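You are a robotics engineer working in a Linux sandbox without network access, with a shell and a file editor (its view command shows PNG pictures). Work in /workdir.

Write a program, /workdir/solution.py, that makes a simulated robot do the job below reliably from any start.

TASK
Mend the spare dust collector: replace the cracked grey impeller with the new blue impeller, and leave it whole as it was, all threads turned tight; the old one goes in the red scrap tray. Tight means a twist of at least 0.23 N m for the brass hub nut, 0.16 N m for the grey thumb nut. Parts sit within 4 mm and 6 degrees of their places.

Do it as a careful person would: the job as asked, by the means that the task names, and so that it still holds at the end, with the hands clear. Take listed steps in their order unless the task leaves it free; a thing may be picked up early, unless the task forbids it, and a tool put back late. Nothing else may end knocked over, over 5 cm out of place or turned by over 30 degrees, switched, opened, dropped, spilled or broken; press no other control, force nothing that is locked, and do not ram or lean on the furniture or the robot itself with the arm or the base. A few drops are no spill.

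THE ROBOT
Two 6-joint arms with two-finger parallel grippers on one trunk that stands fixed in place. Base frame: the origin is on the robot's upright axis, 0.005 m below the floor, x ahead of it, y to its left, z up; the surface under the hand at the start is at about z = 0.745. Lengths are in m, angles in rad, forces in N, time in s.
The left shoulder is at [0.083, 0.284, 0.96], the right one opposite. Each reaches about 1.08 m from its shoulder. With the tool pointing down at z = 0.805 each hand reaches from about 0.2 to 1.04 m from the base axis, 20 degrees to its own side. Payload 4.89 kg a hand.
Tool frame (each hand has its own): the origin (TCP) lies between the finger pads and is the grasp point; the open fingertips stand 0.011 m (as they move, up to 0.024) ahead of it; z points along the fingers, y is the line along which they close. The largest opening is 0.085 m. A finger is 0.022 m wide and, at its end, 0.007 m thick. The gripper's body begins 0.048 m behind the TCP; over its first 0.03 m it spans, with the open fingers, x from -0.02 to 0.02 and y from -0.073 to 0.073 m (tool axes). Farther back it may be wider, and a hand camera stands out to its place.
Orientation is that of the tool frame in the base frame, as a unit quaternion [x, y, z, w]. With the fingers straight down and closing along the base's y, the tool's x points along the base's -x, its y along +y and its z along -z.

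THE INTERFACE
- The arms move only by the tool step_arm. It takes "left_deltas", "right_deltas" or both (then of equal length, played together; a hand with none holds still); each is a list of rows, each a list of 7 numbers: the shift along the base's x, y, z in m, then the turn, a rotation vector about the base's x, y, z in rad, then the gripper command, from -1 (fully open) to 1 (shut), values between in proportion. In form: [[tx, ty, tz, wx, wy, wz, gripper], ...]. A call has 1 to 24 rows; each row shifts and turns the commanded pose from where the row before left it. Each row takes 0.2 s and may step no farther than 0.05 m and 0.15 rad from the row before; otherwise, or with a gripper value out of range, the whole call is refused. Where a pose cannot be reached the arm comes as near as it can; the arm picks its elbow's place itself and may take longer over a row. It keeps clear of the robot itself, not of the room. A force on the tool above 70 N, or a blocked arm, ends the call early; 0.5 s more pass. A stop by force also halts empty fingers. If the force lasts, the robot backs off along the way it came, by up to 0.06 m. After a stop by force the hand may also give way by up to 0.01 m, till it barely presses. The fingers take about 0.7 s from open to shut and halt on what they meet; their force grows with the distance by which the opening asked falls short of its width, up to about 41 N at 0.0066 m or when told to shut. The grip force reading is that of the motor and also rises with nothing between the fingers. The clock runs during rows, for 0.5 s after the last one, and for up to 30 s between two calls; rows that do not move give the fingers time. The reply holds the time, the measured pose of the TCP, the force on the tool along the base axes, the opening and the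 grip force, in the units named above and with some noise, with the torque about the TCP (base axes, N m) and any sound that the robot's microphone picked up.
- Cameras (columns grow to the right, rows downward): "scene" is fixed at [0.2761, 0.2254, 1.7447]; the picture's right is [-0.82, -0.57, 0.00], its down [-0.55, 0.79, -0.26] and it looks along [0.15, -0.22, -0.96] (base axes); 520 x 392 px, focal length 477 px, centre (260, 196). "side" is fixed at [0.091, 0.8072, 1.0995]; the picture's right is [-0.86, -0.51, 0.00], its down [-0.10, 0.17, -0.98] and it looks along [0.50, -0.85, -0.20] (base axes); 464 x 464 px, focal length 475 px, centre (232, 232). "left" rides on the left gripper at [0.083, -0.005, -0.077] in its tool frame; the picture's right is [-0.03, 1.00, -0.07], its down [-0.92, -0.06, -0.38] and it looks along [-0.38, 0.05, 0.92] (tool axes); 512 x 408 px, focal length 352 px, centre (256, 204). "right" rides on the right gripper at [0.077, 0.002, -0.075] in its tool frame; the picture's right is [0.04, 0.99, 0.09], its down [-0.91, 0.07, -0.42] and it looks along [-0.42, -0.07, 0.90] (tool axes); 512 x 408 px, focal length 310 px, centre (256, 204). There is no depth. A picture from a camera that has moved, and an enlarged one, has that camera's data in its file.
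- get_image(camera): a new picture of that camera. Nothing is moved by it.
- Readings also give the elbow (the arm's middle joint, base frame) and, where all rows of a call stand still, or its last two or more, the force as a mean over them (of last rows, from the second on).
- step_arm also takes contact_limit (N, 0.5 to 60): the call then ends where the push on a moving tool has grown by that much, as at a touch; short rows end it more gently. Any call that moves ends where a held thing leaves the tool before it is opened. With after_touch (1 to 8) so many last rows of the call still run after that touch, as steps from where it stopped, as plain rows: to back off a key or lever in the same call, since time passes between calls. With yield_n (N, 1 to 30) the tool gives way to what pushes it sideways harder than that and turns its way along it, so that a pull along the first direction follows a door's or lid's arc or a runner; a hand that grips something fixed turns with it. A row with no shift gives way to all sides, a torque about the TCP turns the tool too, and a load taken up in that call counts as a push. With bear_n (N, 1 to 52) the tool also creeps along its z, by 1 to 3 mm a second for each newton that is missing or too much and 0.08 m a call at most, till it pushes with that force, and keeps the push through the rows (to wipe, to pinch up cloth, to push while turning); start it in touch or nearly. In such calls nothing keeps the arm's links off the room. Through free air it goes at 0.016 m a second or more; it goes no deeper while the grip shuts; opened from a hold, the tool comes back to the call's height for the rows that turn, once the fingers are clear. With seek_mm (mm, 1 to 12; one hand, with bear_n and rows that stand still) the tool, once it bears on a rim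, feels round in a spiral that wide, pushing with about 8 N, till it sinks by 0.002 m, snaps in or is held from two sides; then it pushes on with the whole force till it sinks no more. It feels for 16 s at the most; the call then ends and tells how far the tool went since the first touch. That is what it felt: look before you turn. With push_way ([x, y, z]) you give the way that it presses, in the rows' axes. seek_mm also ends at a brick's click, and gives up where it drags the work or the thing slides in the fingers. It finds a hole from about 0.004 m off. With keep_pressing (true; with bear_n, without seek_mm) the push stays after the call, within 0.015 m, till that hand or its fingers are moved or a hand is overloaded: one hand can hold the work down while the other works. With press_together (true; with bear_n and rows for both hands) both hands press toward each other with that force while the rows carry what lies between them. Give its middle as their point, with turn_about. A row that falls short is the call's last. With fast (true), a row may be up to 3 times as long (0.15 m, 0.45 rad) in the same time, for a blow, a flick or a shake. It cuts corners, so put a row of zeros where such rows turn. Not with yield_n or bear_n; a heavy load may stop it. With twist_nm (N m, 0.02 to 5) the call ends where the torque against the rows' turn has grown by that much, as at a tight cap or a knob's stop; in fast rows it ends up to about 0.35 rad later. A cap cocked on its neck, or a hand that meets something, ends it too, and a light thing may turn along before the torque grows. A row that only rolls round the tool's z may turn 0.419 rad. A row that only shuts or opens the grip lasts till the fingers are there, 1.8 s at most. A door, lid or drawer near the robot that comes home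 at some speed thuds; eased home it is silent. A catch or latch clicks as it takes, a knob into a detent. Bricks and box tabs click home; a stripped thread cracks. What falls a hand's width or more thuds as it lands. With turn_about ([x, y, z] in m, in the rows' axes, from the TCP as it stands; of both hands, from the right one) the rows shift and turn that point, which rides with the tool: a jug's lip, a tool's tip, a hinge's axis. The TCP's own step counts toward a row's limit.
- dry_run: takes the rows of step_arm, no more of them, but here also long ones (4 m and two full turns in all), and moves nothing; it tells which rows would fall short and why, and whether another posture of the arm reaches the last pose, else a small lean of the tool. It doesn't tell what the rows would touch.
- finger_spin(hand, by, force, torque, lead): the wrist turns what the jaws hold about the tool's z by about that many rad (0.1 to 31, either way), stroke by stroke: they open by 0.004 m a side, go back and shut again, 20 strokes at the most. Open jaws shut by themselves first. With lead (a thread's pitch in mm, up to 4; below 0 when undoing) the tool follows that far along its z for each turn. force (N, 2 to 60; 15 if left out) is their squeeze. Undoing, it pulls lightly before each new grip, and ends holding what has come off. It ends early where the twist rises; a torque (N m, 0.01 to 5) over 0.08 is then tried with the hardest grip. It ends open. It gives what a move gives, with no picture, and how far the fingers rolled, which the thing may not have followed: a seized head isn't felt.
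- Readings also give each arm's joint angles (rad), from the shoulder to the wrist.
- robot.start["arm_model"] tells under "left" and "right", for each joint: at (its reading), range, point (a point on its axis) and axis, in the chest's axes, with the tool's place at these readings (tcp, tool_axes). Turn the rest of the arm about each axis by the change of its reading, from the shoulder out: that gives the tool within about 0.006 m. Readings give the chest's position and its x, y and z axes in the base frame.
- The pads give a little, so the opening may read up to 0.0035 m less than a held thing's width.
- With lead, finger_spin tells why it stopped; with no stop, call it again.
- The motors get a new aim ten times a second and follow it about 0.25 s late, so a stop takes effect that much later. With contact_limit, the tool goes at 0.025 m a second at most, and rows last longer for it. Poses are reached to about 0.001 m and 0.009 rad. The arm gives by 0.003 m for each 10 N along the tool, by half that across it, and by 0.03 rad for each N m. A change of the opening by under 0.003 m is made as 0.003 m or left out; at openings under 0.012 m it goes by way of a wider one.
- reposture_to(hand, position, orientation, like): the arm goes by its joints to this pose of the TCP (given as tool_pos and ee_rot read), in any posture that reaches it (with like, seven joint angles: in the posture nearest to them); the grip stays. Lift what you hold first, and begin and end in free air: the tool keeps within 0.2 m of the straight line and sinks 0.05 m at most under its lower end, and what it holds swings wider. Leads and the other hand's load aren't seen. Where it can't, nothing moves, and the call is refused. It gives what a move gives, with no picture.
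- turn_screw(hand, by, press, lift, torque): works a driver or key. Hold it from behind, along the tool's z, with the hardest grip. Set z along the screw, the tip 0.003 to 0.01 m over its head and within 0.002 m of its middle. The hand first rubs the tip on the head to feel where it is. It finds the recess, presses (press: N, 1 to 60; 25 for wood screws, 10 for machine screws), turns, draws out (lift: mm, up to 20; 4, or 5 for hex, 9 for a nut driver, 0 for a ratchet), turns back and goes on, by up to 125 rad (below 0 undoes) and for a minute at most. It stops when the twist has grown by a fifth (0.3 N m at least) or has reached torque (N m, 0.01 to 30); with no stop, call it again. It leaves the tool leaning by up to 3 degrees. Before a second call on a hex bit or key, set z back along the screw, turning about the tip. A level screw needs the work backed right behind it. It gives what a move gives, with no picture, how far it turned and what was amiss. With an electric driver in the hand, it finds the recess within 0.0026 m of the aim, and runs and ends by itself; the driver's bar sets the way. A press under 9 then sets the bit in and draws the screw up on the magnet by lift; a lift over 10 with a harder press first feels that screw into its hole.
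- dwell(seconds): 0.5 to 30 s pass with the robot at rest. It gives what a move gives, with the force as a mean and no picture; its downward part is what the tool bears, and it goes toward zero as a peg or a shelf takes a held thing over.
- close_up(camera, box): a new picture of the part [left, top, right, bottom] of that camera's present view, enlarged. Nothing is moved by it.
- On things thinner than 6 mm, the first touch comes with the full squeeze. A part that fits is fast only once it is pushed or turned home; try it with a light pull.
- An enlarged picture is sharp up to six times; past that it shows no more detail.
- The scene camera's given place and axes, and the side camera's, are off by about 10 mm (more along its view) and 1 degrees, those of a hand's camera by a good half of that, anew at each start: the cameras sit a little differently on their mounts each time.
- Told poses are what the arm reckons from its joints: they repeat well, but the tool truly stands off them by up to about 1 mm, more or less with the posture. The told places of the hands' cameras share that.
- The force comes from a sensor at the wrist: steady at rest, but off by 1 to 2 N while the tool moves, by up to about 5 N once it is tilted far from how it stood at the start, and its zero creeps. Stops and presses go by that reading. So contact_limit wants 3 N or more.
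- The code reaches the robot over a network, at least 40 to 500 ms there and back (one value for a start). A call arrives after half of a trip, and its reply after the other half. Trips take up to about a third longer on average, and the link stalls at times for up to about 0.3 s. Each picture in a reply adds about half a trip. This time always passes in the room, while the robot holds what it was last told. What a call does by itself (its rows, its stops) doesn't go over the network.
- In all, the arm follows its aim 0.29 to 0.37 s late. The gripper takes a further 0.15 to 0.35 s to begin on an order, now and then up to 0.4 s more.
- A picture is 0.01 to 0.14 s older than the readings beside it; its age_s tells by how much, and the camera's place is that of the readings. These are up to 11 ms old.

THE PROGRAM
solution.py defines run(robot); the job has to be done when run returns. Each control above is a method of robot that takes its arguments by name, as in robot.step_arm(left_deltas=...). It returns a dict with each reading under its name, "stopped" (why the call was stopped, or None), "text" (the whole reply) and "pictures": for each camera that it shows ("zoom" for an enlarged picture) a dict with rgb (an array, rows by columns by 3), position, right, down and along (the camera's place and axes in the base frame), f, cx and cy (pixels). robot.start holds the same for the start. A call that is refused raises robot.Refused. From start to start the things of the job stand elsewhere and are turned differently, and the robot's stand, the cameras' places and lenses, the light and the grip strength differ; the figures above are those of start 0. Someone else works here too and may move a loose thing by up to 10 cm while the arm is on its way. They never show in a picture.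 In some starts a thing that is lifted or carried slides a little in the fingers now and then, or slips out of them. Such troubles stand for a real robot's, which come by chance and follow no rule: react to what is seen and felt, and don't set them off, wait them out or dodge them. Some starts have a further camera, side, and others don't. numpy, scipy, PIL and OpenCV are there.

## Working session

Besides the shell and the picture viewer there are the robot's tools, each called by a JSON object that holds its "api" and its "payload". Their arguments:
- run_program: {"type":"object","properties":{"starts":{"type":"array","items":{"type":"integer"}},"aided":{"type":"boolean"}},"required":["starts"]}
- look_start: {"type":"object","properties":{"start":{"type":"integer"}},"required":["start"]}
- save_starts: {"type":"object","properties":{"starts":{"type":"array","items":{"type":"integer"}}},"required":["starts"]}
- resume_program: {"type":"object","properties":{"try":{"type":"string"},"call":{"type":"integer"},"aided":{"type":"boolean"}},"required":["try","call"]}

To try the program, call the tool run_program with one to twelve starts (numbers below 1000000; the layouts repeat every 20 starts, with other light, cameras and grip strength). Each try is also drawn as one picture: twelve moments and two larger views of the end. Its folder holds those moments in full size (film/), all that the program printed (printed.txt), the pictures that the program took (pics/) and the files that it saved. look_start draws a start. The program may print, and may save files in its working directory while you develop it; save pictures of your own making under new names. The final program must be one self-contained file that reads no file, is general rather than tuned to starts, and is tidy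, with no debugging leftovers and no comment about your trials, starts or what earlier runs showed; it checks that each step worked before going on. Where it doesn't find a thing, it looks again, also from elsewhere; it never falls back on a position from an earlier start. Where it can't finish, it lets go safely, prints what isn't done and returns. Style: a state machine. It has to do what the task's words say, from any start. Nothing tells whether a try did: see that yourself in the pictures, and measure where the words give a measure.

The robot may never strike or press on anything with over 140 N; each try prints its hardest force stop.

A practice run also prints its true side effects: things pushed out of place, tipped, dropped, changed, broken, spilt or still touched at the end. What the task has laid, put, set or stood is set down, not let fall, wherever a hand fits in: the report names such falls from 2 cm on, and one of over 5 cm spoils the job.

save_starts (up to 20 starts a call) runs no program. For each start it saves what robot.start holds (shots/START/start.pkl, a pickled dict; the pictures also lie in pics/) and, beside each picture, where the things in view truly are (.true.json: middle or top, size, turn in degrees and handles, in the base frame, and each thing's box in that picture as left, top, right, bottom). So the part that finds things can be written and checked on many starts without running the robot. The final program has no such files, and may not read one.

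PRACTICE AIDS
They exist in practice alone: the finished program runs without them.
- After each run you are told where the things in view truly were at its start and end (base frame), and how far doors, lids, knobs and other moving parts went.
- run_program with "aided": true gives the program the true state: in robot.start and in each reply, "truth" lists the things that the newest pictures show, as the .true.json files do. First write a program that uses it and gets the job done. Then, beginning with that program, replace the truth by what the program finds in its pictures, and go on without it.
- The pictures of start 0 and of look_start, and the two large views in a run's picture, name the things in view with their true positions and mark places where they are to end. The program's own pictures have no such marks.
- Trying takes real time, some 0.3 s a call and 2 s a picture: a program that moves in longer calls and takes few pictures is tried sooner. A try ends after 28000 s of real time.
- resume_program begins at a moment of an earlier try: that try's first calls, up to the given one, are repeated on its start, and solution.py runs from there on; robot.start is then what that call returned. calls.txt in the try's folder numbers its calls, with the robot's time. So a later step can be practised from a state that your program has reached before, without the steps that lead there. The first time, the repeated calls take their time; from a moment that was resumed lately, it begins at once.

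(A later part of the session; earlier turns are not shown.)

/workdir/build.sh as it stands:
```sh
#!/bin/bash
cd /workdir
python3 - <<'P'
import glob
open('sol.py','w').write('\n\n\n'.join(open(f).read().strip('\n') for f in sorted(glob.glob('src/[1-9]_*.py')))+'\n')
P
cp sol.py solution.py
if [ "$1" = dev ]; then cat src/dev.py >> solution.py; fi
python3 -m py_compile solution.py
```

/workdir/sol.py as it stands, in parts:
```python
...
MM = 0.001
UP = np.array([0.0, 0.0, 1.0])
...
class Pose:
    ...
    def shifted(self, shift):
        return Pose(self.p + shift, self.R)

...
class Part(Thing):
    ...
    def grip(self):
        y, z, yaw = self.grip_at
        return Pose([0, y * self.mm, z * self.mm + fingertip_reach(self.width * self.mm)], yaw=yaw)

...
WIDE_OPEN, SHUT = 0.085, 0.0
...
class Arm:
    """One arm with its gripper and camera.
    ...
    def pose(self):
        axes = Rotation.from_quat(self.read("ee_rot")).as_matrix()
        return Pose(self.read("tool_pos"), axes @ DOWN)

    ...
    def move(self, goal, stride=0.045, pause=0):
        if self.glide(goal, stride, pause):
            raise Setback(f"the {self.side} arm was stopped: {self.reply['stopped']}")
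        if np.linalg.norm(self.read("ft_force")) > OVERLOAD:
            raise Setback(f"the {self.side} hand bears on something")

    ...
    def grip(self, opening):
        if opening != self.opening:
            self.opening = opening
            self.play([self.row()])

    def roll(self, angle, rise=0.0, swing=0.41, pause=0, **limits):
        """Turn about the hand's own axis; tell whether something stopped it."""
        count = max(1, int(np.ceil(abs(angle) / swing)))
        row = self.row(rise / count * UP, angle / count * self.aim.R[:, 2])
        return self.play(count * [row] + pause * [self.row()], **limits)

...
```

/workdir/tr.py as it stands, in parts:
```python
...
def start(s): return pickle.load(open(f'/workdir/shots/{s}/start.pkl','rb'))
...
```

```bash
cd /workdir; cat src/3_arm.py; cat src/dev.py
```

```text
# --------------------------------------------------------------------------- arm

DOWN = np.diag([-1.0, 1.0, -1.0])
WIDE_OPEN, SHUT = 0.085, 0.0
ROWS_PER_CALL = 24
WRIST_RANGE = 2.9
HAND_LENGTH = 0.26
TOUCH, OVERLOAD = 3.0, 32.0

HAND_OUTLINE = MM * np.array(
    grid((-12, 12), (-25, 0, 25), -24) + grid((-20, 20), (-65, -40, 40, 65), 20)
    + grid((-110, -80, -50), (-40, 0, 40), 50) + list(ring(60, 110, 10)))
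NO_CARGO = np.zeros((0, 3))


class Arm:
    """One arm with its gripper and camera.

    Its poses have their origin at the TCP and z up along the hand; the fingers close
    along y and the camera sits toward -x.
    """

    def __init__(self, robot, side):
        self.robot, self.side = robot, side
        self.sign = 1 if side == "left" else -1
        self.shoulder = np.array([0.06, 0.42 * self.sign])
        self.reply = robot.start
        self.aim, self.opening = self.pose, WIDE_OPEN
        self.mount, self.gains, self.calibrated = np.zeros(6), 1.0, False

    def read(self, name):
        return np.array(self.reply[f"{self.side}_{name}"])

    @property
    def pose(self):
        axes = Rotation.from_quat(self.read("ee_rot")).as_matrix()
        return Pose(self.read("tool_pos"), axes @ DOWN)

    @property
    def gap(self):
        return float(self.read("finger_gap"))

    @property
    def twist(self):
        """The torque with which the hand turns its load clockwise."""
        return float(self.read("ft_torque")[2])

    def reaches(self, point, margin=0.0):
        """Tell whether the hand gets there, pointing down, without meeting trunk or other arm."""
        x, y = point[:2] - self.shoulder
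        return (0.22 + 3.5 * margin < np.hypot(x, y) < 0.91 - margin
                and np.arctan2(-self.sign * y, x) < 1.2 - 4 * margin)

    def reaches_easily(self, point):
        return self.reaches(point, margin=0.025)

    def within_reach(self, point):
        way = point[:2] - self.shoulder
        return np.array([*self.shoulder + unit(way) * np.clip(np.hypot(*way), 0.28, 0.86), point[2]])

    def heading(self, point):
        x, y = point[:2] - self.shoulder
        return np.arctan2(y, x) + self.sign * np.arcsin(min(1, 0.135 / np.hypot(x, y)))

    def wrist(self, pose):
        return wrap(pose.yaw - self.heading(pose.p))

    def with_wrist(self, point, angle):
        return Pose(point, yaw=self.heading(point) + angle)

    def outline(self, pose, cargo=NO_CARGO):
        """Points on the underside of the hand, of what it carries, and of the wrist's housing."""
        housing = MM * (np.vstack([ring(60, 0, 8), 0 * UP]) + (-100, -127 * self.sign, 0))
        return np.vstack([pose.apply(HAND_OUTLINE), pose.apply(cargo),
                          self.with_wrist(pose.apply(0.18 * UP), 0).apply(housing)])

    def path(self, start, goal, stride=0.045, swing=0.14):
        """Poses from start to goal, turning the way that the wrist's range allows."""
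        spin = self.wrist(goal) + self.heading(goal.p) - self.wrist(start) - self.heading(start.p)
        tip = turn_vector(goal.R @ (turn(spin * UP) @ start.R).T)
        count = int(np.ceil(max(1, np.linalg.norm(goal.p - start.p) / stride,
                                (abs(spin) + np.linalg.norm(tip)) / swing)))
        return [Pose(start.p + t * (goal.p - start.p), turn(t * tip) @ turn(t * spin * UP) @ start.R)
                for t in np.linspace(0, 1, count + 1)]

    def row(self, shift=(0, 0, 0), rotation=(0, 0, 0)):
        return [float(value) for value in (*shift, *rotation, 1 - 2 * self.opening / WIDE_OPEN)]

    def play(self, rows, **limits):
        """Send the rows; tell whether something stopped them."""
        for first in range(0, len(rows), ROWS_PER_CALL):
            batch = rows[first:first + ROWS_PER_CALL]
            self.reply = self.robot.step_arm(**{f"{self.side}_deltas": batch}, **limits)
            if self.reply["stopped"] or "out of reach" in self.reply["text"]:
                self.aim = self.pose
                return bool(self.reply["stopped"])
            for row in batch:
                self.aim = Pose(self.aim.p + row[:3], turn(row[3:6]) @ self.aim.R)
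        return False

    def glide(self, goal, stride, pause=0, **limits):
        poses = self.path(self.aim, goal, stride)
        rows = [self.row(b.p - a.p, turn_vector(b.R @ a.R.T)) for a, b in zip(poses, poses[1:])]
        return self.play(rows + pause * [self.row()], **limits)

    def move(self, goal, stride=0.045, pause=0):
        if self.glide(goal, stride, pause):
            raise Setback(f"the {self.side} arm was stopped: {self.reply['stopped']}")
        if np.linalg.norm(self.read("ft_force")) > OVERLOAD:
            raise Setback(f"the {self.side} hand bears on something")

    def feel(self, goal, force=TOUCH, stride=4 * MM, pause=0):
        """Go slowly toward goal; tell whether the hand met something."""
        start, way = self.pose.p, goal.p - self.aim.p
        met = (self.glide(goal, stride, pause, contact_limit=force)
               or (start + way - self.pose.p) @ unit(way) > 3.5 * MM)
        if met:
            self.aim = self.pose
        return met

    def back_off(self):
        """Draw the hand back along its axis; tell whether it came free."""
        for _ in range(8):
            pressing = self.read("ft_force")[2] > 5
            if not self.feel(self.aim @ Pose(0.04 * UP), force=6):
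                self.aim = self.pose
                return True
            if not pressing:
                break
        return False

    def wiggle(self):
        """Press down lightly and circle; then follow the hand to where it has slid."""
        start = self.pose.p
        circle = np.vstack([0 * UP, ring(0.8, -1.5, 5), ring(1.3, -2.2, 7), -2.2 * UP]) * MM
        self.play([self.row(shift) for shift in np.diff(circle, axis=0)])
        self.move(self.aim.shifted(self.pose.p - start - circle[-1]))

    def settle(self, goal, tolerance=0.3 * MM, lever=0.0):
        self.move(goal)
        self.correct(tolerance, lever)

    def correct(self, tolerance, lever=0.0):
        """Nudge the hand until points within lever of the TCP stand where they are meant to."""
        goal = self.aim
        for leniency in np.linspace(1, 2, 7):
            shift, tip = self.pose.p - goal.p, turn_vector(self.pose.R @ goal.R.T)
            aside = np.hypot(*shift[:2]) + lever * abs(tip[2]) / 2
            if max(aside / tolerance, abs(shift[2]) / (0.8 * MM)) < leniency:
                return
            self.aim = Pose(goal.p + 0.7 * shift, turn(0.7 * tip) @ goal.R)
            self.move(goal)

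    def grip(self, opening):
        if opening != self.opening:
            self.opening = opening
            self.play([self.row()])

    def roll(self, angle, rise=0.0, swing=0.41, pause=0, **limits):
        """Turn about the hand's own axis; tell whether something stopped it."""
        count = max(1, int(np.ceil(abs(angle) / swing)))
        row = self.row(rise / count * UP, angle / count * self.aim.R[:, 2])
        return self.play(count * [row] + pause * [self.row()], **limits)

    def roll_to(self, wrist):
        angle = wrist - self.wrist(self.aim)
        if abs(angle) > 0.3 and self.roll(angle):
            raise Setback(f"the {self.side} wrist was stopped: {self.reply['stopped']}")

    def look(self):
        picture = self.robot.get_image(camera=self.side)["pictures"][self.side]
        view = View(picture, self.mount, self.gains)
        view.blockers = [Thing("fingers", finger_shape(self.gap), self.pose @ Pose(R=DOWN), 1.0)]
        return view

# ---- dev harness
import sys, pickle, time, traceback, os
np.set_printoptions(precision=4, suppress=True, linewidth=200)
INJECT = {}
class Spy:
    def __init__(s, r):
        s.r = r; s.Refused = r.Refused; s.start = r.start; s.n = 0; s.t = 0; s.truth = {}; s.state = ''
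        rng = np.random.default_rng(int(r.start['pictures']['scene']['rgb'].sum()) if 'scene' in r.start.get('pictures', {}) else 0)
        s.plan = {(g, p): rng.uniform(0.03, 0.33) for g in ('take off', 'scrap', 'fit') for p in ('first thumb nut', 'second thumb nut', 'grille', 'filter', 'fan guard', 'hub nut', 'cracked impeller', 'blue impeller') if rng.random() < INJECT.get(p, INJECT.get('', 0))}
    def __getattr__(s, name):
        if name.startswith('__'): raise AttributeError(name)
        def call(**kw):
            s.n += 1
            try:
                key = s.job.steps and (s.job.step.goal, s.job.part.name) if s.__dict__.get('job') else None
                hk = [k for k in kw if 'deltas' in k]
                cut = None
                if INJECT and hk and len(kw) == 1 and s.job.load and s.plan.get(key, 9) < 9 and s.state in ('lay_down', 'line_up', 'scrap'):
                    rows = np.array(kw[hk[0]]); run_ = np.linalg.norm(rows[:, :3], axis=1).cumsum()
                    if run_[-1] > s.plan[key] or (run_[-1] > .08 and np.abs(rows[:, :2]).sum() > .08):
                        cut = min(int(np.searchsorted(run_, s.plan[key])), len(rows) - 1); s.plan[key] = 9
                    else: s.plan[key] -= run_[-1]
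                if cut is not None:
                    rows = rows[:cut + 1]; rows[max(cut - 1, 0):, 6] = 1 - 2 * (s.job.load.opening) / WIDE_OPEN
                    s.r.step_arm(**{hk[0]: rows.tolist() + 4 * [[0] * 6 + [rows[-1, 6]]]})
                    o = dict(s.r.step_arm(**{hk[0]: [[0] * 6 + [1]]})); o['stopped'] = 'INJECTED DROP %s %s' % key
                else: o = getattr(s.r, name)(**kw)
            except s.r.Refused as e:
                print('  #%d REFUSED' % s.n, name, e); raise
            s.t = o.get('t', s.t)
            if o.get('pictures'):
                for c, p in o['pictures'].items():
                    q = dict(p); q['rgb'] = cv2.imencode('.png', p['rgb'])[1]; q['truth'] = o.get('truth')
                    pickle.dump(q, open('p%04d.pkl' % s.n, 'wb')); p['n'] = s.n
                    print('  #%d pic %s' % (s.n, c))
                for t in o.get('truth') or []:
                    if 'centre' in t and any(k in t['name'] for k in ('case', 'nut', 'grille', 'filter', 'guard', 'impeller', 'tray')) and 'goal' not in t['name']:
                        key = (t['name'], tuple(t['centre']), t['yaw'], t['tilt'])
                        if key not in s.truth: s.truth[key] = 1; print('      T', t['name'], t['centre'], t['yaw'], t['tilt'], t['foot_top_z'])
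            else:
                h = 'right' if 'right_deltas' in kw else 'left'
                rows = np.array(kw.get(h + '_deltas', [[0] * 7]))
                ex = ' | '.join(l for l in o['text'].split('\n') if not l.startswith(('left_', 'right_', 'chest', 't:')) and 'joints allow' not in l)
                R = Pose(R=Rotation.from_quat(o[h + '_ee_rot']).as_matrix() @ DOWN)
                print('  #%d %.0f %s %s n%d d%s w%.2f' % (s.n, s.t, name[:4], h[0], len(rows), (rows[:, :3].sum(0) * 1e3).round(1).tolist(), rows[:, 5].sum()), {k: v for k, v in kw.items() if 'deltas' not in k} or '',
                      o[h + '_tool_pos'], 'y%.1f t%.1f' % (np.degrees(R.yaw), np.degrees(R.tilt)), 'F', o[h + '_ft_force'], 'T', o[h + '_ft_torque'], 'g', o[h + '_finger_gap'], o[h + '_gripper_force'], ex[:230])
            return o
        return call
_fit, _view = fit, View.__init__
def _vinit(self, picture, *a):
    _view(self, picture, *a); self.n = picture.get('n')
View.__init__ = _vinit
def fit(thing, views, start, spread=LYING, others=(), reach=3 * MM):
    s = _fit(thing, views, start, spread, others, reach)
    who = sys._getframe(1).f_code.co_name
    if s.score > 0.45 or len(views) == 1 and who not in ('<listcomp>', 'fallen_fit'):
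        if not any(f.name == 'rough_fit' for f in traceback.extract_stack(limit=5)):
            print('    fit', thing.name, '#%s' % views[0].n, 'dof%d' % (spread > 0).sum(), s.pose.p, 'yaw %.1f tilt %.1f sc %.3f sup %.2f paint %.2f share %.2f' % (np.degrees(s.pose.yaw), np.degrees(s.pose.tilt), s.scale, s.support, s.paint, s.share), 'moved', ((s.pose.p - start.p) * 1e3).round(1))
    return s
class _P(pickle.Pickler):
    def persistent_id(self, o):
        if isinstance(o, Spy): return 'robot'
        for k, v in globals().items():
            if v is o and isinstance(o, (Shape, type)) and getattr(o, '__module__', __name__) == __name__: return k
class _U(pickle.Unpickler):
    def persistent_load(self, k): return self.robot if k == 'robot' else globals()[k]
def _wrap_state(name):
    f = getattr(Repair, name)
    def g(self):
        r = self.robot; r.state = name
        print('STATE', name, '%s %s' % (self.step.goal, self.part.name) if self.steps else '', 't=%.0f call=%d cpu=%.0f' % (r.t, r.n, time.process_time()))
        if name not in ('survey', 'measure_unit', 'chart_table') and self.case.pose is not None and not getattr(r, 'offline', 0) == 1:
            d = {k: v for k, v in self.__dict__.items() if k not in ('views', 'resume')}
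            d['table'] = (self.table.z, self.table.bare, self.table.clutter.astype(np.float16))
            with open('ck%04d_%s.pkl' % (r.n, name), 'wb') as fh: _P(fh).dump(d)
        return f(self)
    g.__name__ = name; setattr(Repair, name, g)
for _n, _f in list(vars(Repair).items()):
    if _n in 'survey measure_unit chart_table inspect pick_up lay_down scrap line_up insert loosen unscrew screw_down tighten recover retreat give_up final_check right_up'.split(): _wrap_state(_n)
def restore(robot, path):
    job = Repair.__new__(Repair); fresh = Repair(robot); job.__dict__.update(fresh.__dict__)
    u = _U(open(path, 'rb')); u.robot = robot; d = u.load()
    z, bare, clutter = d.pop('table'); job.__dict__.update(d); job.table = Table(z); job.table.bare = bare; job.table.clutter = clutter.astype(float)
    job.resume = job.inspect
    for p in job.parts: p.__dict__.setdefault('tight_passes', 0); p.__dict__.setdefault('threaded', False)
    return job
_tighten = Repair.tighten
def _tg(self):
    n0 = self.robot.n; r = _tighten(self); sys.stdout.flush()
    T = [float(l.split(' T [')[1].split(']')[0].split(',')[2]) for l in open('log.txt') if l.startswith('  #') and ' T [' in l and int(l.split()[0][1:]) > n0 and ' w-0.06' in l]
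    print('TIGHT', self.part.name, self.part.tight, ' '.join('%d' % (100 * t) for t in T))
    return r
Repair.tighten = _tg
AWKWARD = 0
if AWKWARD:
    _left = {('take off', 'first thumb nut'): 1, ('take off', 'second thumb nut'): 1, ('take off', 'hub nut'): 1, ('fit', 'hub nut'): 2}
    def _awk(name):
        f = getattr(Repair, name)
        def g(self):
            key = (self.step.goal, self.part.name)
            if _left.get(key) and self.in_hand.tilt < 0.1:
                _left[key] -= 1; rng = np.random.default_rng()
                inside = key[1] == 'hub nut' and (rng.random() < 0.4 or (key[0] == 'fit' and not _left[key]))
                q = turn(rng.integers(4) * np.pi / 2 * UP) @ ([rng.uniform(.015, .05), rng.uniform(-.035, .035), 0] if inside else [rng.uniform(.102, .118), rng.uniform(-.08, .08), 0])
                p = self.case.pose.apply(q)
                if key[0] == 'fit' and not inside and rng.random() < 0.6: p = self.tray.pose.apply(q * 0.5)
                self.cross(Pose(p + 0.13 * UP)); print('AWKWARD', key, (q * 1e3).round())
                self.arm.feel(self.arm.aim.at_height(self.table.z + 0.11))
                self.arm.grip(self.load.opening); self.arm.grip(SHUT)
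                raise Setback('the AWKWARD DROP of %s %s' % key)
            return f(self)
        g.__name__ = name; setattr(Repair, name, g)
    _awk('lay_down'); _awk('line_up')
    _init = Repair.__init__
    def _short(self, robot): _init(self, robot); del self.steps[9:]
    Repair.__init__ = _short
BACKON = 0
if BACKON:
    _left = {('take off', 'first thumb nut'): 1, ('take off', 'second thumb nut'): 1, ('take off', 'hub nut'): 3}
    def _back(name):
        f = getattr(Repair, name)
        def g(self):
            key = (self.step.goal, self.part.name)
            if _left.get(key) and flat_distance(self.arm.pose.p, self.seat(self.part).p) < 0.004:
                _left[key] -= 1; print('BACKON', key)
                self.arm.grip(self.load.opening); self.arm.move(self.arm.aim.shifted(0.03 * UP)); self.arm.grip(SHUT)
                raise Setback('the BACKON of %s %s' % key)
            return f(self)
        g.__name__ = name; setattr(Repair, name, g)
    _back('lay_down')
    _init = Repair.__init__
    def _short(self, robot): _init(self, robot); del self.steps[6:]
    Repair.__init__ = _short
RESUME = None
def run(robot):
    out = sys.stdout; sys.stdout = open('log.txt', 'w', buffering=1); spy = Spy(robot)
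    try:
        if RESUME:
            import base64, zlib
            open('resume.pkl', 'wb').write(zlib.decompress(base64.b64decode(RESUME[2])))
            if 'left_tool_pos' not in spy.start: spy.start = robot.dwell(seconds=0.5)
            job = restore(spy, 'resume.pkl'); spy.n = RESUME[0]; job.survey = getattr(job, RESUME[1])
        else: job = Repair(spy)
        spy.job = job; job.run()
    except Exception: traceback.print_exc(file=sys.stdout); print('CRASH')
    sys.stdout.flush(); sys.stdout = out
    for l in open('log.txt'):
        if l.startswith(('Setback', 'Giving', 'CRASH', 'The ')): print(l.replace('Setback: the left arm was stopped: ', '').replace('Setback: the ', '')[:80].rstrip())
```

```bash
cd /workdir; cat src/5_job.py
```

```text
# --------------------------------------------------------------------------- workbench

class Workbench:
    """What is known of the things on the table, and the moves that find and handle them."""

    def __init__(self, robot):
        self.robot = robot
        self.arms = [Arm(robot, "left"), Arm(robot, "right")]
        self.table = Table(NOMINAL_TABLE_Z)
        self.case, self.tray = Thing("case", CASE), Thing("scrap tray", TRAY)
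        self.thumb_nuts = [
            Part(f"{which} thumb nut", THUMB_NUT, (x, 94.3), STUD_TOP, (0, 3.2, 0), 22.2, 11, 0.16)
            for which, x in (("first", -STUD_X), ("second", STUD_X))]
        self.grille = Part("grille", GRILLE, (0, 74.2), STUD_TOP, (PAD_Y, 22, 0), 29, 20)
        self.filter = Part("filter", FILTER, (0, 74), 78, (0, 8, np.pi / 2), 9.3, 4.7)
        self.guard = Part("fan guard", GUARD, (0, 65.6), STUD_TOP, (0, 1.2, np.pi / 2), 9.3, 9)
        self.hub_nut = Part("hub nut", HUB_NUT, (0, 43.3), SHAFT_TOP, (0, 3.2, np.pi / 4), 22, 11, 0.23)
        self.old_impeller, self.new_impeller = [
            Part(name, shape, (0, 23), SHAFT_TOP, (0, 11.5, np.pi / 4), 31.7, 11)
            for name, shape in (("cracked impeller", OLD_IMPELLER), ("blue impeller", NEW_IMPELLER))]
        self.covers = [*self.thumb_nuts, self.grille, self.filter, self.guard, self.hub_nut]
        self.parts = [*self.covers, self.old_impeller, self.new_impeller]
        self.load, self.in_hand = None, None
        self.tried_grasps = []

    # ---- where things are

    def others(self, *excepted):
        return [thing for thing in (self.case, self.tray, *self.parts)
                if thing.pose is not None and thing not in excepted]

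    def seat(self, part):
        return self.case.pose @ part.seat

    def is_seated(self, part):
        if part.pose is None or part.askew or part is self.load:
            return False
        error = self.seat(part).inverse() @ part.nearest_twin(part.pose, self.case.pose.yaw)
        return (np.hypot(*error.p[:2]) < 2.5 * MM and abs(error.p[2]) < 2 * MM and error.tilt < 0.04
                and (part.round or abs(error.yaw) < 0.06))

    def is_on_thread(self, part):
        return part.torque and not part.askew and flat_distance(part.pose.p, self.seat(part).p) < 5 * MM

    def resting_heights(self, thing):
        """The heights at which the thing can lie, each with what bears it (None: the table)."""
        heights = [(self.table.z, None)]
        if thing in self.parts:
            seat_z = self.seat(thing).p[2]
            rise = np.clip(thing.pose.p[2] - seat_z, 0, THREAD_LENGTH) if thing.torque else 0
            heights.append((seat_z + rise, self.case))
            if thing.round and self.tray.pose is not None:
                heights.append((self.table.z + TRAY_FLOOR, self.tray))
        return heights

    def bearer_at(self, point):
        return next((thing for thing in (self.case, self.tray)
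                     if thing.pose is not None and thing.covers(point)), None)

    def is_borne(self, part, pose):
        """Tell whether the part could rest in that pose, on the table or on a thing that lies there."""
        lowest = min(pose.apply(part.underside + z * UP)[:, 2].min() for z in (0, part.height))
        tops = [thing.top for thing in self.others(part) if thing.covers(pose.p, part.radius)]
        return self.table.z - 7 * MM < lowest < max(tops, default=self.table.z) + 7 * MM

    # ---- moving

    @property
    def cargo(self):
        """The load's underside, in the hand's axes."""
        return self.in_hand.apply(self.load.underside) if self.load else NO_CARGO

    def route(self, start, goal, cargo, relief):
        """A low way to above goal, straight or round one corner: its poses after start."""
        arm = self.arm

        def height(*corners):
            points = [arm.outline(pose.at_height(0), cargo) for a, b in zip(corners, corners[1:])
                      for pose in arm.path(a, b, 0.015, 0.2)]
            return self.table.depth(np.vstack(points), relief).max() + 0.015

        start, goal = start.at_height(0), goal.at_height(0)
        z, way = height(start, goal), [goal]
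        if len(cargo) and z > max(self.case.top + 0.07, height(start, start), height(goal, goal)) + 0.02:
            straight = arm.path(start, goal)
            for aside in np.vstack([ring(0.07, 0, 6), ring(0.14, 0, 8), ring(0.22, 0, 10)]):
                corner = straight[len(straight) // 2].shifted(aside)
                lower = height(start, corner, goal)
                if lower < z - 0.015 and arm.reaches_easily(corner.p):
                    z, way = lower, [corner, goal]
        return [pose.at_height(z) for pose in way]

    def cross(self, goal):
        """Go up, and across to above goal."""
        arm = self.arm
        if flat_distance(arm.aim.p, goal.p) > 0.012 or arm.aim.angle_to(goal) > 0.2:
            *corners, end = self.route(arm.aim, goal, self.cargo, self.table.relief(self.others(self.load)))
            z = max(end.p[2], min(arm.aim.p[2], goal.p[2]))
            if z > arm.aim.p[2] + MM:
                arm.move(arm.aim.at_height(z))
            if not self.load:
                arm.roll_to(arm.wrist(goal))
            for corner in corners:
                arm.move(corner.at_height(z))
            arm.move(goal.at_height(max(z, goal.p[2])))

    def lower(self, goal):
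        """Go down to goal; by feel from the height at which something may be in the way."""
        arm = self.arm
        relief = np.maximum(self.table.relief(self.others(self.load)), self.table.z + LOOSE_THINGS_HEIGHT)
        drop = arm.aim.p[2] - goal.p[2]
        risky = min(self.table.depth(arm.outline(goal, self.cargo), relief).max() + 0.005, drop)
        if risky < 2 * MM:
            arm.move(goal, pause=1)
            return
        if drop > risky + 0.01:
            arm.move(goal.shifted((arm.aim.p - goal.p) * risky / drop))
        if arm.feel(goal, force=5, stride=5 * MM, pause=1):
            raise Setback("the hand met something on its way down")

    def travel(self, goal):
        self.cross(goal)
        self.lower(goal)

    def rest(self, arm):
        z = self.table.z + OVERVIEW
        arm.move(arm.aim.at_height(z))
        arm.move(Pose([0.32, 0.68 * arm.sign, z]))

    def clash(self, hand, relief):
        return float(self.table.depth(self.arm.outline(hand), relief).clip(0, None).sum())

    def usual_yaw(self, part):
        """The hand's yaw for a part in the unit, with the camera on the robot's side."""
        return wrap(self.case.pose.yaw + part.grip.yaw, np.pi / 2 if part.round else np.pi)

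    def hindrance(self, part, hand):
        """How much of the hand would meet other things on its way to gripping the part in that pose."""
        points = hand.apply(hand_underside(part.opening))
        points[:, 2] = points[:, 2].clip(points[:, 2].min() + 4.5 * MM, None)
        motor = Thing("motor", MOTOR, self.case.pose, self.case.scale)
        return sum(thing.screen().hides(points, hand.apply(10 * UP), skin=-1).sum()
                   for thing in (motor, *self.others(part)) if flat_distance(thing.pose.p, hand.p) < 0.28)

    def is_hemmed_in(self, part):
        return (bool(part.torque) and not self.is_on_thread(part)
                and all(self.hindrance(part, hand) for hand in part.grasps()))

    def roomiest(self, part, *choices):
        """The hand's pose that keeps clear best and has not failed, from the first choice that serves."""
        arm, relief = self.arm, self.table.relief(self.others(part))
        in_unit = self.case.covers(choices[0][0].p) and not part.askew

        def cost(offer):
            rank, hand = offer
            hindrance = self.hindrance(part, hand)
            failures = sum(flat_distance(hand.p, tried.p) < 0.02 and hand.angle_to(tried) < 0.3
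                           for tried in self.tried_grasps)
            clash = 0 if in_unit else self.clash(hand, relief)
            return (abs(arm.wrist(hand)) > WRIST_RANGE, not arm.reaches(hand.apply(HAND_LENGTH * UP), 0.015),
                    failures + 2.5 * (hindrance > 0), hindrance, rank,
                    50 * clash + abs(wrap(hand.yaw - self.usual_yaw(part))))

        return min(((rank, hand) for rank, hands in enumerate(choices) for hand in hands), key=cost)[1]

    def grasp(self, part):
        """The hand's pose for gripping the part where it is."""
        return self.roomiest(part, *(part.makeshift_grasps() if part.askew else [part.grasps()]))

    def delivery(self, place):
        """The hand's pose that puts its load at place."""
        turns = self.load.turns if self.load.round else [Pose()]
        return self.roomiest(self.load, [place @ turned @ self.in_hand.inverse() for turned in turns])

    def choose_spot(self, part, arms, margins=(0.035, 0.022, 0.012), toward=0 * UP, turned=0.0):
        """A roomy place for the part, a short, low way from the unit and in the arms' reach; or None."""
        things = self.others(part) + [Thing(other.name, other.shape, other.spot, other.scale)
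                                      for other in self.parts if other.spot and other is not part]
        relief = self.table.relief(things)
        start = Pose((self.seat(part) @ part.grip).p, yaw=self.usual_yaw(part))
        cargo = (start.inverse() @ self.seat(part)).apply(part.underside)
        shortlist = []
        for margin in margins:
            offers = []
            for spot in self.table.free_spots(part, self.case.pose.yaw + turned, things, margin):
                hand = Pose((spot @ part.grip).p, yaw=start.yaw + turned)
                if all(arm.reaches_easily(hand.p) for arm in arms):
                    distance = flat_distance(spot.p, self.case.pose.p + toward)
                    offers.append((distance + 10 * (self.clash(hand, relief) - margin), spot, hand))
            for cost, spot, hand in sorted(offers, key=lambda offer: offer[0])[:400:20]:
                shortlist.append((cost + 3 * self.route(start, hand, cargo, relief)[0].p[2], spot))
        return min(shortlist, key=lambda offer: offer[0])[1] if shortlist else None

    def spot_for(self, part, arms=()):
        """The part's place on the table; a new one where that is taken or beyond these arms."""
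        if part.spot and all(arm.reaches((part.spot @ part.grip).p) for arm in arms):
            laid = Thing(part.name, part.shape, part.spot, part.scale)
            cells = self.table.cells[laid.covers(self.table.cells, 0.005)]
            if not any(thing.covers(cells).any() for thing in self.others(part)):
                return part.spot
        for turned in (0, -wrap(self.case.pose.yaw, np.pi / 2)):
            part.spot = self.choose_spot(part, arms or [self.arm], turned=turned)
            if part.spot:
                return part.spot
        raise Hopeless(f"there is no room on the table for the {part.name}")

    def plan_spots(self):
        """Reserve a place for each part that comes off; packed to one side where room is short."""
        needs = [(part, [self.arm]) for part in sorted(self.covers, key=lambda part: -part.radius)]
        if not self.arm.reaches_easily(self.tray.pose.p):
            needs.insert(0, (self.old_impeller, self.arms))
        tight = itertools.product([(0.012,)], ring(0.6, 0, 8), (0, -wrap(self.case.pose.yaw, np.pi / 2)))
        for packing in [(), *tight]:
            for part in self.parts:
                part.spot = None
            for part, arms in needs:
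                part.spot = self.choose_spot(part, arms, *packing)
            if all(part.spot for part, _ in needs):
                return
        raise Hopeless("there is no room on the table for the parts")

    # ---- looking

    def scene_view(self):
        return View(self.robot.get_image(camera="scene")["pictures"]["scene"], np.zeros(6))

    def look_from(self, hand):
        self.travel(Pose(self.arm.within_reach(hand.p), yaw=hand.yaw))
        if self.load:
            self.load.pose = self.arm.pose @ self.in_hand
        return self.arm.look()

    def look_over(self, hand):
        """Look from that pose, or from above it where other things leave no room."""
        hand = Pose(self.arm.within_reach(hand.p), yaw=hand.yaw)
        relief = self.table.relief(self.others(self.load), overhang=0 if self.load else 0.08)
        depth = self.table.depth(self.arm.outline(hand, self.cargo), relief).max()
        return self.look_from(hand.shifted(max(depth + 0.015, 0) * UP))

    def pose_beside(self, hand, offset):
        """The hand's pose over the unit, shifted by offset and swung round to where it can stay low."""
        arm, relief = self.arm, self.table.relief(self.others(self.load))

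        def cost(pose):
            ways = [self.route(a, b, self.cargo, relief) for a, b in ((arm.aim, pose), (pose, hand))]
            return (not arm.reaches_easily(pose.p) or abs(arm.wrist(pose)) > WRIST_RANGE,
                    max(pose.p[2], *(way[0].p[2] for way in ways)) + 0.01 * abs(wrap(pose.yaw - hand.yaw)))

        return min((self.case.pose @ Pose(yaw=angle) @ self.case.pose.inverse() @ hand.shifted(offset)
                    for angle in np.linspace(-2.8, 2.8, 15)), key=cost)

    def overviews(self, around):
        """Views from high above a point and from places about it."""
        for offset in ((0, 0), (-0.22, 0), (-0.18, 0.3), (-0.18, -0.3), (0.05, 0.3), (0.05, -0.3)):
            yield self.look_from(Pose([*around[:2] + offset, self.table.z + OVERVIEW]))

    def sightings(self, thing, view, anywhere):
        """Where the thing may lie in the view: at its believed place, or else level anywhere."""
        others = [other.screen() for other in self.others(thing)]
        heights = self.resting_heights(thing)

        def rests(point, bearer):
            return thing not in self.parts or self.bearer_at(point) is bearer

        starts = [thing.pose] if thing.askew else [
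            thing.pose.levelled().at_height(z) for z, bearer in heights
            if thing.pose and rests(thing.pose.p, bearer)]
        found = [fit(thing, [view], start, LYING, others, 4 * MM) for start in starts]
        if anywhere and not any(sighting.sure for sighting in found):
            strays = [fit(thing, [view], start, LYING, others) for z, bearer in heights
                      for start in candidates(thing, view, z)
                      if rests(start.p, bearer) and self.table.is_open(start.p)]
            found += [s for s in strays if thing.shape.folds or shows_bore(thing, s.pose, view)]
        return apart_from_twins([sighting for sighting in found if sighting.good], thing, self.others(thing))

    def recognise(self, thing, *views, anywhere=True):
        """Update the thing's pose from the views; tell whether it shows there."""
        def merit(sighting):
            return sighting.score - min(flat_distance(sighting.pose.p, (thing.pose or sighting.pose).p), 0.15)

        found = [sighting for view in views for sighting in self.sightings(thing, view, anywhere)]
        if found:
            pose = max(found, key=merit).pose
            thing.pose = thing.nearest_twin(pose, (thing.pose or pose).yaw)
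        return bool(found)

    def search(self, thing):
        """Look for the thing from high up, and last with the scene camera; tell whether it shows."""
        if any(self.recognise(thing, view) for view in self.overviews(thing.pose.p)):
            return True
        self.rest(self.arm)
        return self.recognise(thing, self.scene_view())

    def locate(self, part):
        """Find the part and measure its pose from close above it; tell whether that worked."""
        for _ in range(4):
            if part.askew and not self.locate_fallen(part):
                part.askew = False
                return False
            if part.askew:
                return True
            believed = part.pose
            view = self.look_from(self.grasp(part).shifted((0.075 if part.torque else 0.12) * UP))
            if self.case.covers(believed.p) and not self.locate_unit(view):
                self.search_unit()
            if not self.recognise(part, view):
                part.askew = not self.search(part)
            elif flat_distance(part.pose.p, believed.p) < 0.02:
                part.askew = self.is_hemmed_in(part)
                return True
        part.askew = True
        return False

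    def locate_fallen(self, part):
        """Find a part that may lean or lie on other things; tell whether it shows.

        The hand looks at its last known place, for a nut behind each wall of the unit, then all around.
        """
        part.pose = part.pose.levelled().at_height(self.table.z)
        self.arm.grip(WIDE_OPEN)
        places = [Pose(part.pose.p + way) for way in np.vstack([0 * UP, ring(0.2, 0, 6), ring(0.4, 0, 12)])]
        if part.torque:
            places[1:1] = [self.case.pose @ Pose(yaw=k * np.pi / 2) @ Pose([-0.04, 0, 0]) for k in range(4)]
        needed = 0.62 if part in (self.hub_nut, self.new_impeller) else 0.78
        for place in places:
            sighting = self.table.is_open(place.p) and self.sight_fallen(part, place)
            if sighting and (sighting.score < 0.88 or flat_distance(sighting.pose.p, place.p) > 0.05):
                sighting = self.sight_fallen(part, Pose(sighting.pose.p, place.R).at_height(self.table.z))
            if sighting and sighting.score > needed and self.is_borne(part, sighting.pose):
                break
        else:
            return False
        self.arm.grip(part.opening)
        part.pose = part.nearest_twin(sighting.pose, part.pose.yaw)
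        if part.pose.tilt < 0.03:
            part.pose, part.askew = part.pose.levelled(), False
            part.askew = not (self.is_seated(part) or self.is_on_thread(part))
        return True

    def sight_fallen(self, part, place):
        above = self.arm.with_wrist(place.p + (0.2 if part.torque else 0.25) * UP,
                                    np.clip(self.arm.wrist(place), -2.5, 2.5))
        views = [self.look_over(above @ Pose([-0.02, aside, rise]))
                 for aside, rise in ((0, 0.05), (0.07, 0), (-0.07, 0))]
        if not part.torque:
            return fallen_fit(part, views, place.p, self.others(part))
        on_stud = fit(part, views, self.seat(part).shifted(THREAD_LENGTH / 2 * UP), LEVEL, self.others(part))
        return on_stud if on_stud.sure else fallen_nut_fit(part, views, place.p, self.others(part))

    def unit_things(self):
        return [self.case] + [part for part in self.others(self.case, self.tray, self.load)
                              if self.case.covers(part.pose.p) and not part.askew
                              and part.pose.p[2] > self.table.z + 0.01]

    def shift_unit(self, plate, pose):
        """Move the case, and all that sits in it, so that this plate comes to pose."""
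        motion = (pose @ plate.pose.inverse()).levelled()
        for thing in self.unit_things():
            thing.pose = motion @ thing.pose

    def locate_unit(self, view):
        """Refine the unit's pose from its upper frame; tell whether that shows where it should."""
        plate = next(filter(self.is_seated, (self.grille, self.guard)), self.case)
        others = [thing.screen() for thing in self.others(plate)]
        sighting = fit(plate, [view], plate.pose, LYING, others, 5 * MM)
        support = sighting.support * min(1.0, sighting.share / 0.1) - 0.18 * (sighting.paint < 0.5)
        if support > 0.62:
            self.shift_unit(plate, sighting.pose)
        return support > 0.5 and flat_distance(sighting.pose.p, plate.pose.p) < 1.5 * MM

    def search_unit(self):
        """Look for the unit from high up, then measure its pose from close above it."""
        top = next(filter(self.is_seated, (self.grille, self.filter, self.guard)), self.case)
        for view in self.overviews(self.case.pose.p):
            starts = [top.nearest_twin(start, top.pose.yaw)
                      for start in candidates(top, view, top.pose.p[2], top.pose.p, 0.3)]
            sighting = best_fit(top, [view], [top.pose, *starts], LYING, self.others(*self.unit_things()))
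            if sighting and sighting.sure:
                self.shift_unit(top, sighting.pose)
                self.locate_unit(self.look_from(Pose(self.case.pose.p + 0.22 * UP)))
                return

    def locate_load(self, view):
        """Measure how the load sits in the fingers: as it was gripped, lower, or tipped."""
        part, hand = self.load, self.arm.pose
        held = hand @ self.in_hand
        lower = [held.shifted(-slide * UP) for slide in MM * np.arange(0, 10, 3)]
        tipped = [hand @ Pose(R=turn([0, angle, 0])) @ hand.inverse() @ pose
                  for pose in lower[:3] for angle in (-0.24, -0.12, 0, 0.12, 0.24)]
        guesses = ([(lower, SLID_NUT)] if part.torque
                   else [([held], LYING), (lower, LEVEL), (tipped, ANY_POSE)])
        best = None
        for starts, spread in guesses:
            if not best or best.score < 0.88:
                sighting = best_fit(part, [view], starts, spread)
                if sighting and (not best or sighting.score > best.score + 0.12):
                    best = sighting
        if not best:
            raise Setback(f"the {part.name} has shifted in the fingers")
        part.pose = Pose(best.pose.p, hand.R) if part.torque else best.pose
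        self.in_hand = hand.inverse() @ part.pose

    def measure_tray(self, views):
        """Find the tray in one of the views, then take its pose and size from above it."""
        for rough in filter(None, (find_tray(view, self.table.z) for view in views)):
            view = self.look_from(Pose(rough.p + (-0.05, 0, OVERVIEW)))
            start = find_tray(view, self.table.z) or rough
            trays = [Thing(self.tray.name, TRAY, scale=scale) for scale in (1.07, 1.01, 0.95)]
            sighting = max((fit(tray, [view], start, ANY_SIZE, reach=6 * MM) for tray in trays),
                           key=lambda s: s.score)
            if sighting.good:
                self.tray.pose, self.tray.scale = sighting.pose, sighting.scale
                return
        raise Setback("the tray is nowhere to be seen")

    def sight_all_round(self, thing):
        """Views of a thing from six sides, and where each of them shows it."""
        views, sightings = [], []
        size = 0.5 + thing.radius / 0.25
        for wrist, aside, height in ((0, 0, 0.27), (0, 0.08, 0.23), (0, -0.08, 0.23),
                                     (-1.7, 0, 0.16), (1.7, 0, 0.16), (0, 0, 0.13)):
            above = self.arm.with_wrist(thing.pose.p + (thing.height + height * size) * UP, wrist)
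            view = self.look_from(above @ Pose([0, aside * size, 0]))
            sighting = rough_fit(thing, view)
            if sighting:
                sighting = sighting._replace(pose=thing.nearest_twin(sighting.pose, thing.pose.yaw))
                thing.pose = sighting.pose.levelled().at_height(thing.pose.p[2])
                views.append(view)
                sightings.append(sighting)
        if len(views) < 5:
            raise Setback(f"the hand camera does not make out the {thing.name}")
        return views, sightings

    def adopt_calibration(self, thing, result):
        if result.support < 0.75:
            raise Setback(f"the views of the {thing.name} do not agree")
        thing.pose, self.arm.mount, self.arm.calibrated = result.pose, result.mount, True

    # ---- handling

    def reach_for(self, part):
        """Bring the open fingers around the part, with a last look on the way down."""
        arm = self.arm
        arm.grip(part.opening)
        believed, hand = part.pose, self.grasp(part)
        self.tried_grasps.append(hand)
        self.travel(hand @ Pose(0.05 * UP))
        seen = part.on_edge or self.recognise(part, arm.look(), anywhere=False)
        if not (seen or part.askew) or flat_distance(believed.p, part.pose.p) > 4 * MM:
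            raise Setback(f"the {part.name} is no longer where it was")
        hand = part.pose @ believed.inverse() @ hand
        entry = part.full_height - part.grip.p[2] + 0.028 + 0.008 * part.askew
        self.lower(hand @ Pose(entry * UP))
        arm.correct(0.6 * MM)
        if arm.feel(hand) and arm.pose.p[2] > hand.p[2] + (5 if part.askew else 2.5) * MM:
            raise Setback(f"the fingers met something above the {part.name}")
        if part.round and not part.askew:
            arm.settle(hand.at_height(max(hand.p[2], arm.aim.p[2])), 0.45 * MM)

    def close_on(self, part):
        self.arm.grip(SHUT)
        if not part.fills(self.arm.gap):
            raise Setback(f"the fingers did not close on the {part.name}")
        self.tried_grasps.clear()

    def take(self, part):
        """Count the part as held; a nut held on edge by its rim is to be set down so that it topples."""
        hand, pose = self.arm.pose, part.pose
        part.askew = part.on_edge
        if part.on_edge:
            by_rim = abs(hand.R[:, 1] @ pose.R[:, 2]) < 0.7
            topple = by_rim * (TOPPLE if hand.R[2, 0] < -0.1 else -TOPPLE)
            middle = Pose(pose.apply(part.height / 2 * UP), yaw=hand.yaw)
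            pose = middle @ Pose(R=turn([0, topple, 0])) @ Pose(-part.radius * UP)
        self.load, self.in_hand = part, hand.inverse() @ pose

    def let_go(self):
        self.load.pose = self.arm.pose @ self.in_hand
        self.arm.grip(self.load.opening)
        self.load = None

    def load_height(self):
        return (self.arm.pose @ self.in_hand).p[2]
```

```bash
cd /workdir; ls runs/027_start233 | head; sed -n 515,600p runs/027_start233/calls.txt | cut -c1-150; cat runs/027_start233/printed.txt
```

```text
calls.txt
film
film.png
pics
printed.txt
solution.py
515 1028.3 s step_arm
516 1030.2 s step_arm
517 1031.5 s step_arm
518 1033.1 s step_arm
519 1035.2 s step_arm
520 1036.5 s step_arm
521 1036.8 s get_image
522 1039.2 s step_arm
523 1040.4 s step_arm
524 1041.5 s step_arm
525 1042.6 s step_arm
526 1044.3 s step_arm
527 1047.8 s step_arm
528 1049.0 s step_arm
529 1050.3 s step_arm
530 1051.5 s step_arm
531 1054.2 s step_arm
532 1056.1 s step_arm
533 1060.1 s step_arm
534 1061.8 s step_arm
535 1062.9 s step_arm
536 1066.8 s step_arm
537 1068.8 s step_arm
538 1072.8 s step_arm
539 1073.9 s step_arm
540 1075.8 s step_arm
541 1077.0 s step_arm
542 1081.0 s step_arm
543 1082.9 s step_arm
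544 1086.8 s step_arm
545 1088.0 s step_arm
546 1089.7 s step_arm
547 1090.8 s step_arm
548 1094.7 s step_arm
549 1096.7 s step_arm
550 1100.7 s step_arm
551 1101.9 s step_arm
552 1103.6 s step_arm
553 1104.7 s step_arm
554 1108.7 s step_arm
555 1110.7 s step_arm
556 1114.7 s step_arm
557 1115.8 s step_arm
558 1117.6 s step_arm
559 1118.7 s step_arm
560 1124.8 s step_arm
561 1130.3 s step_arm
562 1131.9 s step_arm
563 1135.8 s step_arm
564 1137.5 s step_arm
565 1138.6 s step_arm
566 1141.8 s step_arm
567 1143.3 s step_arm
568 1144.9 s step_arm
569 1146.0 s step_arm
570 1147.7 s step_arm
571 1148.8 s step_arm
572 1149.9 s step_arm
573 1151.0 s step_arm
574 1152.2 s step_arm
575 1153.3 s step_arm
576 1154.5 s step_arm
577 1155.6 s step_arm
578 1156.8 s step_arm
579 1157.9 s step_arm
580 1159.0 s step_arm
581 1160.1 s step_arm
582 1161.2 s step_arm
583 1162.3 s step_arm
584 1163.4 s step_arm
585 1164.5 s step_arm
586 1165.9 s step_arm
587 1167.1 s step_arm
588 1168.9 s step_arm
589 1170.0 s step_arm
590 1171.4 s step_arm
591 1171.6 s get_image
592 1173.7 s step_arm
593 1175.0 s step_arm
594 1175.2 s get_image
595 1177.6 s step_arm
596 1179.0 s step_arm
597 1179.2 s get_image
598 1181.7 s step_arm
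599 1185.2 s step_arm
600 1185.5 s get_image
The dust collector is mended.
```

```bash
cd /workdir; cat runs/027_start229/printed.txt; cat picmap.py; sed -n 470,510p runs/027_start229/calls.txt | cut -c1-150
```

```text
Setback: the first thumb nut does not run down its thread
Setback: the first thumb nut does not run down its thread
Setback: the first thumb nut does not run down its thread
The dust collector is mended.
import sys,glob
run=sys.argv[1]; a,b=int(sys.argv[2]),int(sys.argv[3])
N=sorted(int(f.split('/')[-1].split('_')[0]) for f in glob.glob('runs/%s/pics/*.png'%run)); N=[n for n in N if n]
k=0;p=0;on=False
for l in open('runs/%s/calls.txt'%run):
    c,t,_,w=l.split()[:4]; t=float(t)
    if w=='get_image':
        if N[k]==a: on=True
        if on: print('\n[%s pic %d t=%.0f]'%(c,N[k],t),end=' ')
        if N[k]==b: break
        k+=1
    elif on: print('%s:%.1f'%(c,t-p),end=' ')
    p=t
print()
470 859.8 s step_arm
471 859.9 s get_image
472 860.9 s step_arm
473 864.1 s step_arm
474 864.1 s get_image
475 866.3 s step_arm
476 867.3 s step_arm
477 869.2 s step_arm
478 871.6 s step_arm
479 872.8 s step_arm
480 874.4 s step_arm
481 876.1 s step_arm
482 877.3 s step_arm
483 877.3 s get_image
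484 878.8 s step_arm
485 880.4 s step_arm
486 881.3 s step_arm
487 882.3 s step_arm
488 885.4 s step_arm
489 888.7 s step_arm
490 889.6 s step_arm
491 891.4 s step_arm
492 894.8 s step_arm
493 895.9 s step_arm
494 897.2 s step_arm
495 898.8 s step_arm
496 898.8 s get_image
497 900.3 s step_arm
498 902.1 s step_arm
499 903.5 s step_arm
500 906.6 s step_arm
501 906.7 s get_image
502 909.0 s step_arm
503 909.1 s get_image
504 911.7 s step_arm
505 912.6 s step_arm
506 914.1 s step_arm
507 915.1 s step_arm
508 916.8 s step_arm
509 918.0 s step_arm
510 919.4 s step_arm
```

```bash
cd /workdir
./build.sh
cat > probe28.py <<'EOF'

def run(robot):
    np.set_printoptions(precision=4, suppress=True, linewidth=200)
    arm = Arm(robot, "left"); arm.opening = SHUT
    def say(tag):
        r = arm.reply
        print(tag, r['left_tool_pos'], 'y%.1f' % np.degrees(arm.pose.yaw), r['left_ft_force'], r['left_ft_torque'], r['left_finger_gap'], r['left_gripper_force'], (r['stopped'] or '')[:150])
    def truth():
        for t in robot.get_image(camera='left').get('truth') or []:
            if any(k in t['name'] for k in ('case', 'thumb', 'grille')) and 'centre' in t and 'goal' not in t['name']: print('  T', t['name'], t['centre'], t['yaw'], t['tilt'], t['foot_top_z'])
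    say('start')
    for k in range(15):
        arm.roll(-0.06, -0.1 * MM); say(k)
    arm.move(arm.aim.shifted(5 * MM * UP)); say('up')
    arm.grip(0.044); say('open')
    truth()
EOF
cat sol.py probe28.py > solution.py; python3 -c "import solution"
```

```text
(no output)
```

{"api": "resume_program", "payload": {"try": "027_start233", "call": 571, "aided": true}}

```text
start 233: the program ran to its end; ended at 1170 s after 18 calls; force stops 1, the hardest at 81 N; side effects: the hand isn't clear of dc filter; picture: runs/028_start233/film.png
truly, at the start (base frame, m): spare dust collector case middle [0.546, 0.069, 0.802], turned -70.0 degrees; blue impeller middle [0.366, 0.079, 0.758], turned -170.0 degrees; fan guard middle [0.546, 0.069, 0.823], turned -70.0 degrees; pleated filter cassette middle [0.546, 0.069, 0.834], turned -70.0 degrees; padded grille middle [0.546, 0.069, 0.846], turned -70.0 degrees; grey thumb nut middle [0.52, 0.141, 0.853], turned -70.0 degrees; grey thumb nut middle [0.572, -0.004, 0.853], turned -70.0 degrees; red scrap tray top [0.493, -0.142, 0.751], turned 99.0 degrees; polish remover bottle middle [0.581, 0.276, 0.816], turned -72.0 degrees; red scrap tray middle [0.493, -0.142, 0.762], turned -81.0 degrees; leaflet middle [0.795, 0.136, 0.88], turned -83.0 degrees
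truly, at the end (base frame, m): spare dust collector case middle [0.566, 0.067, 0.802], turned -98.0 degrees; blue impeller middle [0.566, 0.07, 0.782], turned 117.0 degrees; fan guard middle [0.567, 0.067, 0.823], turned -98.0 degrees; pleated filter cassette middle [0.566, 0.067, 0.834], turned -98.0 degrees; padded grille middle [0.567, 0.067, 0.846], turned -98.0 degrees; grey thumb nut middle [0.349, -0.041, 0.754], turned -35.0 degrees; grey thumb nut middle [0.555, -0.009, 0.853], turned 159.0 degrees; cracked grey impeller middle [0.493, -0.144, 0.762], turned -63.0 degrees; red scrap tray top [0.493, -0.142, 0.751], turned 99.0 degrees; red scrap tray middle [0.493, -0.142, 0.762], turned -81.0 degrees; leaflet middle [0.795, 0.136, 0.88], turned -83.0 degrees; polish remover bottle middle [0.581, 0.276, 0.816], turned -72.0 degrees
start [0.5571, -0.009, 0.8742] y137.3 [-3.5, -5.2, 11.1] [0.21, 0.06, -0.11] 0.0236 88.2 
0 [0.557, -0.01, 0.8743] y134.2 [-1.5, -5.3, 15.2] [0.91, -0.57, -0.03] 0.0236 88.7 
1 [0.5571, -0.0099, 0.8743] y130.8 [1.5, -1.5, 12.1] [-0.89, 0.91, 0.15] 0.0236 88.1 
2 [0.5569, -0.0101, 0.8742] y127.3 [-4.4, -5.3, 13.5] [-0.67, 0.61, 0.04] 0.0236 88.3 
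3 [0.5569, -0.0099, 0.8741] y123.9 [0.6, -2.4, 13.3] [-1.12, 1.25, 0.05] 0.0236 89.0 
4 [0.5563, -0.0101, 0.8738] y120.5 [-4.5, -6.5, 10.8] [-0.11, 0.05, 0.12] 0.0236 89.1 
5 [0.5562, -0.0094, 0.8736] y117.0 [2.4, -4.0, 7.0] [0.22, -0.48, 0.04] 0.0236 89.1 
6 [0.5561, -0.0092, 0.8734] y113.8 [-5.6, -4.2, 11.8] [0.44, -0.57, 0.18] 0.0236 88.8 
7 [0.5562, -0.0091, 0.8732] y110.4 [-4.2, -0.2, 16.7] [-0.63, 1.47, -0.1] 0.0236 88.6 
8 [0.5558, -0.009, 0.8731] y107.0 [-3.6, -2.7, 9.8] [0.21, -1.2, 0.34] 0.0236 88.6 
9 [0.5558, -0.0091, 0.8729] y103.4 [2.9, -3.5, 0.5] [-0.12, -0.05, -0.14] 0.0236 88.6 
10 [0.5554, -0.0091, 0.8727] y100.1 [-5.0, -3.7, 11.4] [0.33, -0.74, 0.45] 0.0236 88.6 
11 [0.5553, -0.0088, 0.8726] y97.0 [-1.4, -2.3, 5.2] [0.29, -0.63, 0.33] 0.0236 88.8 
12 [0.5555, -0.0082, 0.8724] y93.3 [-4.4, 0.3, 11.2] [0.17, -1.1, 0.55] 0.0236 88.5 
13 [0.5551, -0.0075, 0.8724] y90.1 [-5.8, 1.6, 11.1] [0.36, -0.6, 0.22] 0.0236 88.9 
14 [0.556, -0.0076, 0.8722] y86.5 [-9.1, 3.8, 15.2] [-0.03, 0.24, 0.34] 0.0236 89.0 
up [0.5558, -0.0086, 0.8723] y86.0 [1.3, -1.1, 0.3] [-0.38, -0.43, 0.14] 0.0236 89.0 
open [0.5557, -0.0089, 0.8724] y86.3 [0.3, 0.4, 0.6] [-0.08, 0.07, 0.0] 0.0443 0.0 
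  T spare dust collector case [0.566, 0.067, 0.802] -98.0 0 [0.747, 0.857]
  T padded grille [0.567, 0.067, 0.846] -98.0 0 [0.825, 0.866]
  T grey thumb nut [0.349, -0.041, 0.754] -35.0 0 [0.747, 0.76]
  T grey thumb nut [0.555, -0.009, 0.853] 159.0 0 [0.847, 0.859]
```

```bash
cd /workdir
cat > probe_head.py <<'EOF'

def setup(robot):
    global arm, say, truth
    np.set_printoptions(precision=4, suppress=True, linewidth=200)
    arm = Arm(robot, "left"); arm.opening = SHUT
    def say(tag):
        r = arm.reply
        print(tag, r['left_tool_pos'], 'y%.1f t%.1f' % (np.degrees(arm.pose.yaw), np.degrees(arm.pose.tilt)), r['left_ft_force'], r['left_ft_torque'], r['left_finger_gap'], r['left_gripper_force'], (r.get('stopped') or '')[:250])
    def truth(keys=('case', 'thumb', 'grille', 'filter', 'guard'), camera='scene'):
        for t in robot.get_image(camera=camera).get('truth') or []:
            if any(k in t['name'] for k in keys) and 'centre' in t and 'goal' not in t['name']: print('  T', t['name'][-12:], t['centre'], t['yaw'], t['tilt'], t['foot_top_z'])
EOF
cat > probe29.py <<'EOF'
def run(robot):
    setup(robot)
    say('start')
    print(' | '.join(l for l in robot.start['text'].split('\n') if not l.startswith(('left_', 'right_', 'chest', 't:')))[:600])
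    truth()
EOF
cat sol.py probe_head.py probe29.py > solution.py; python3 -c "import solution"
```

```text
(no output)
```

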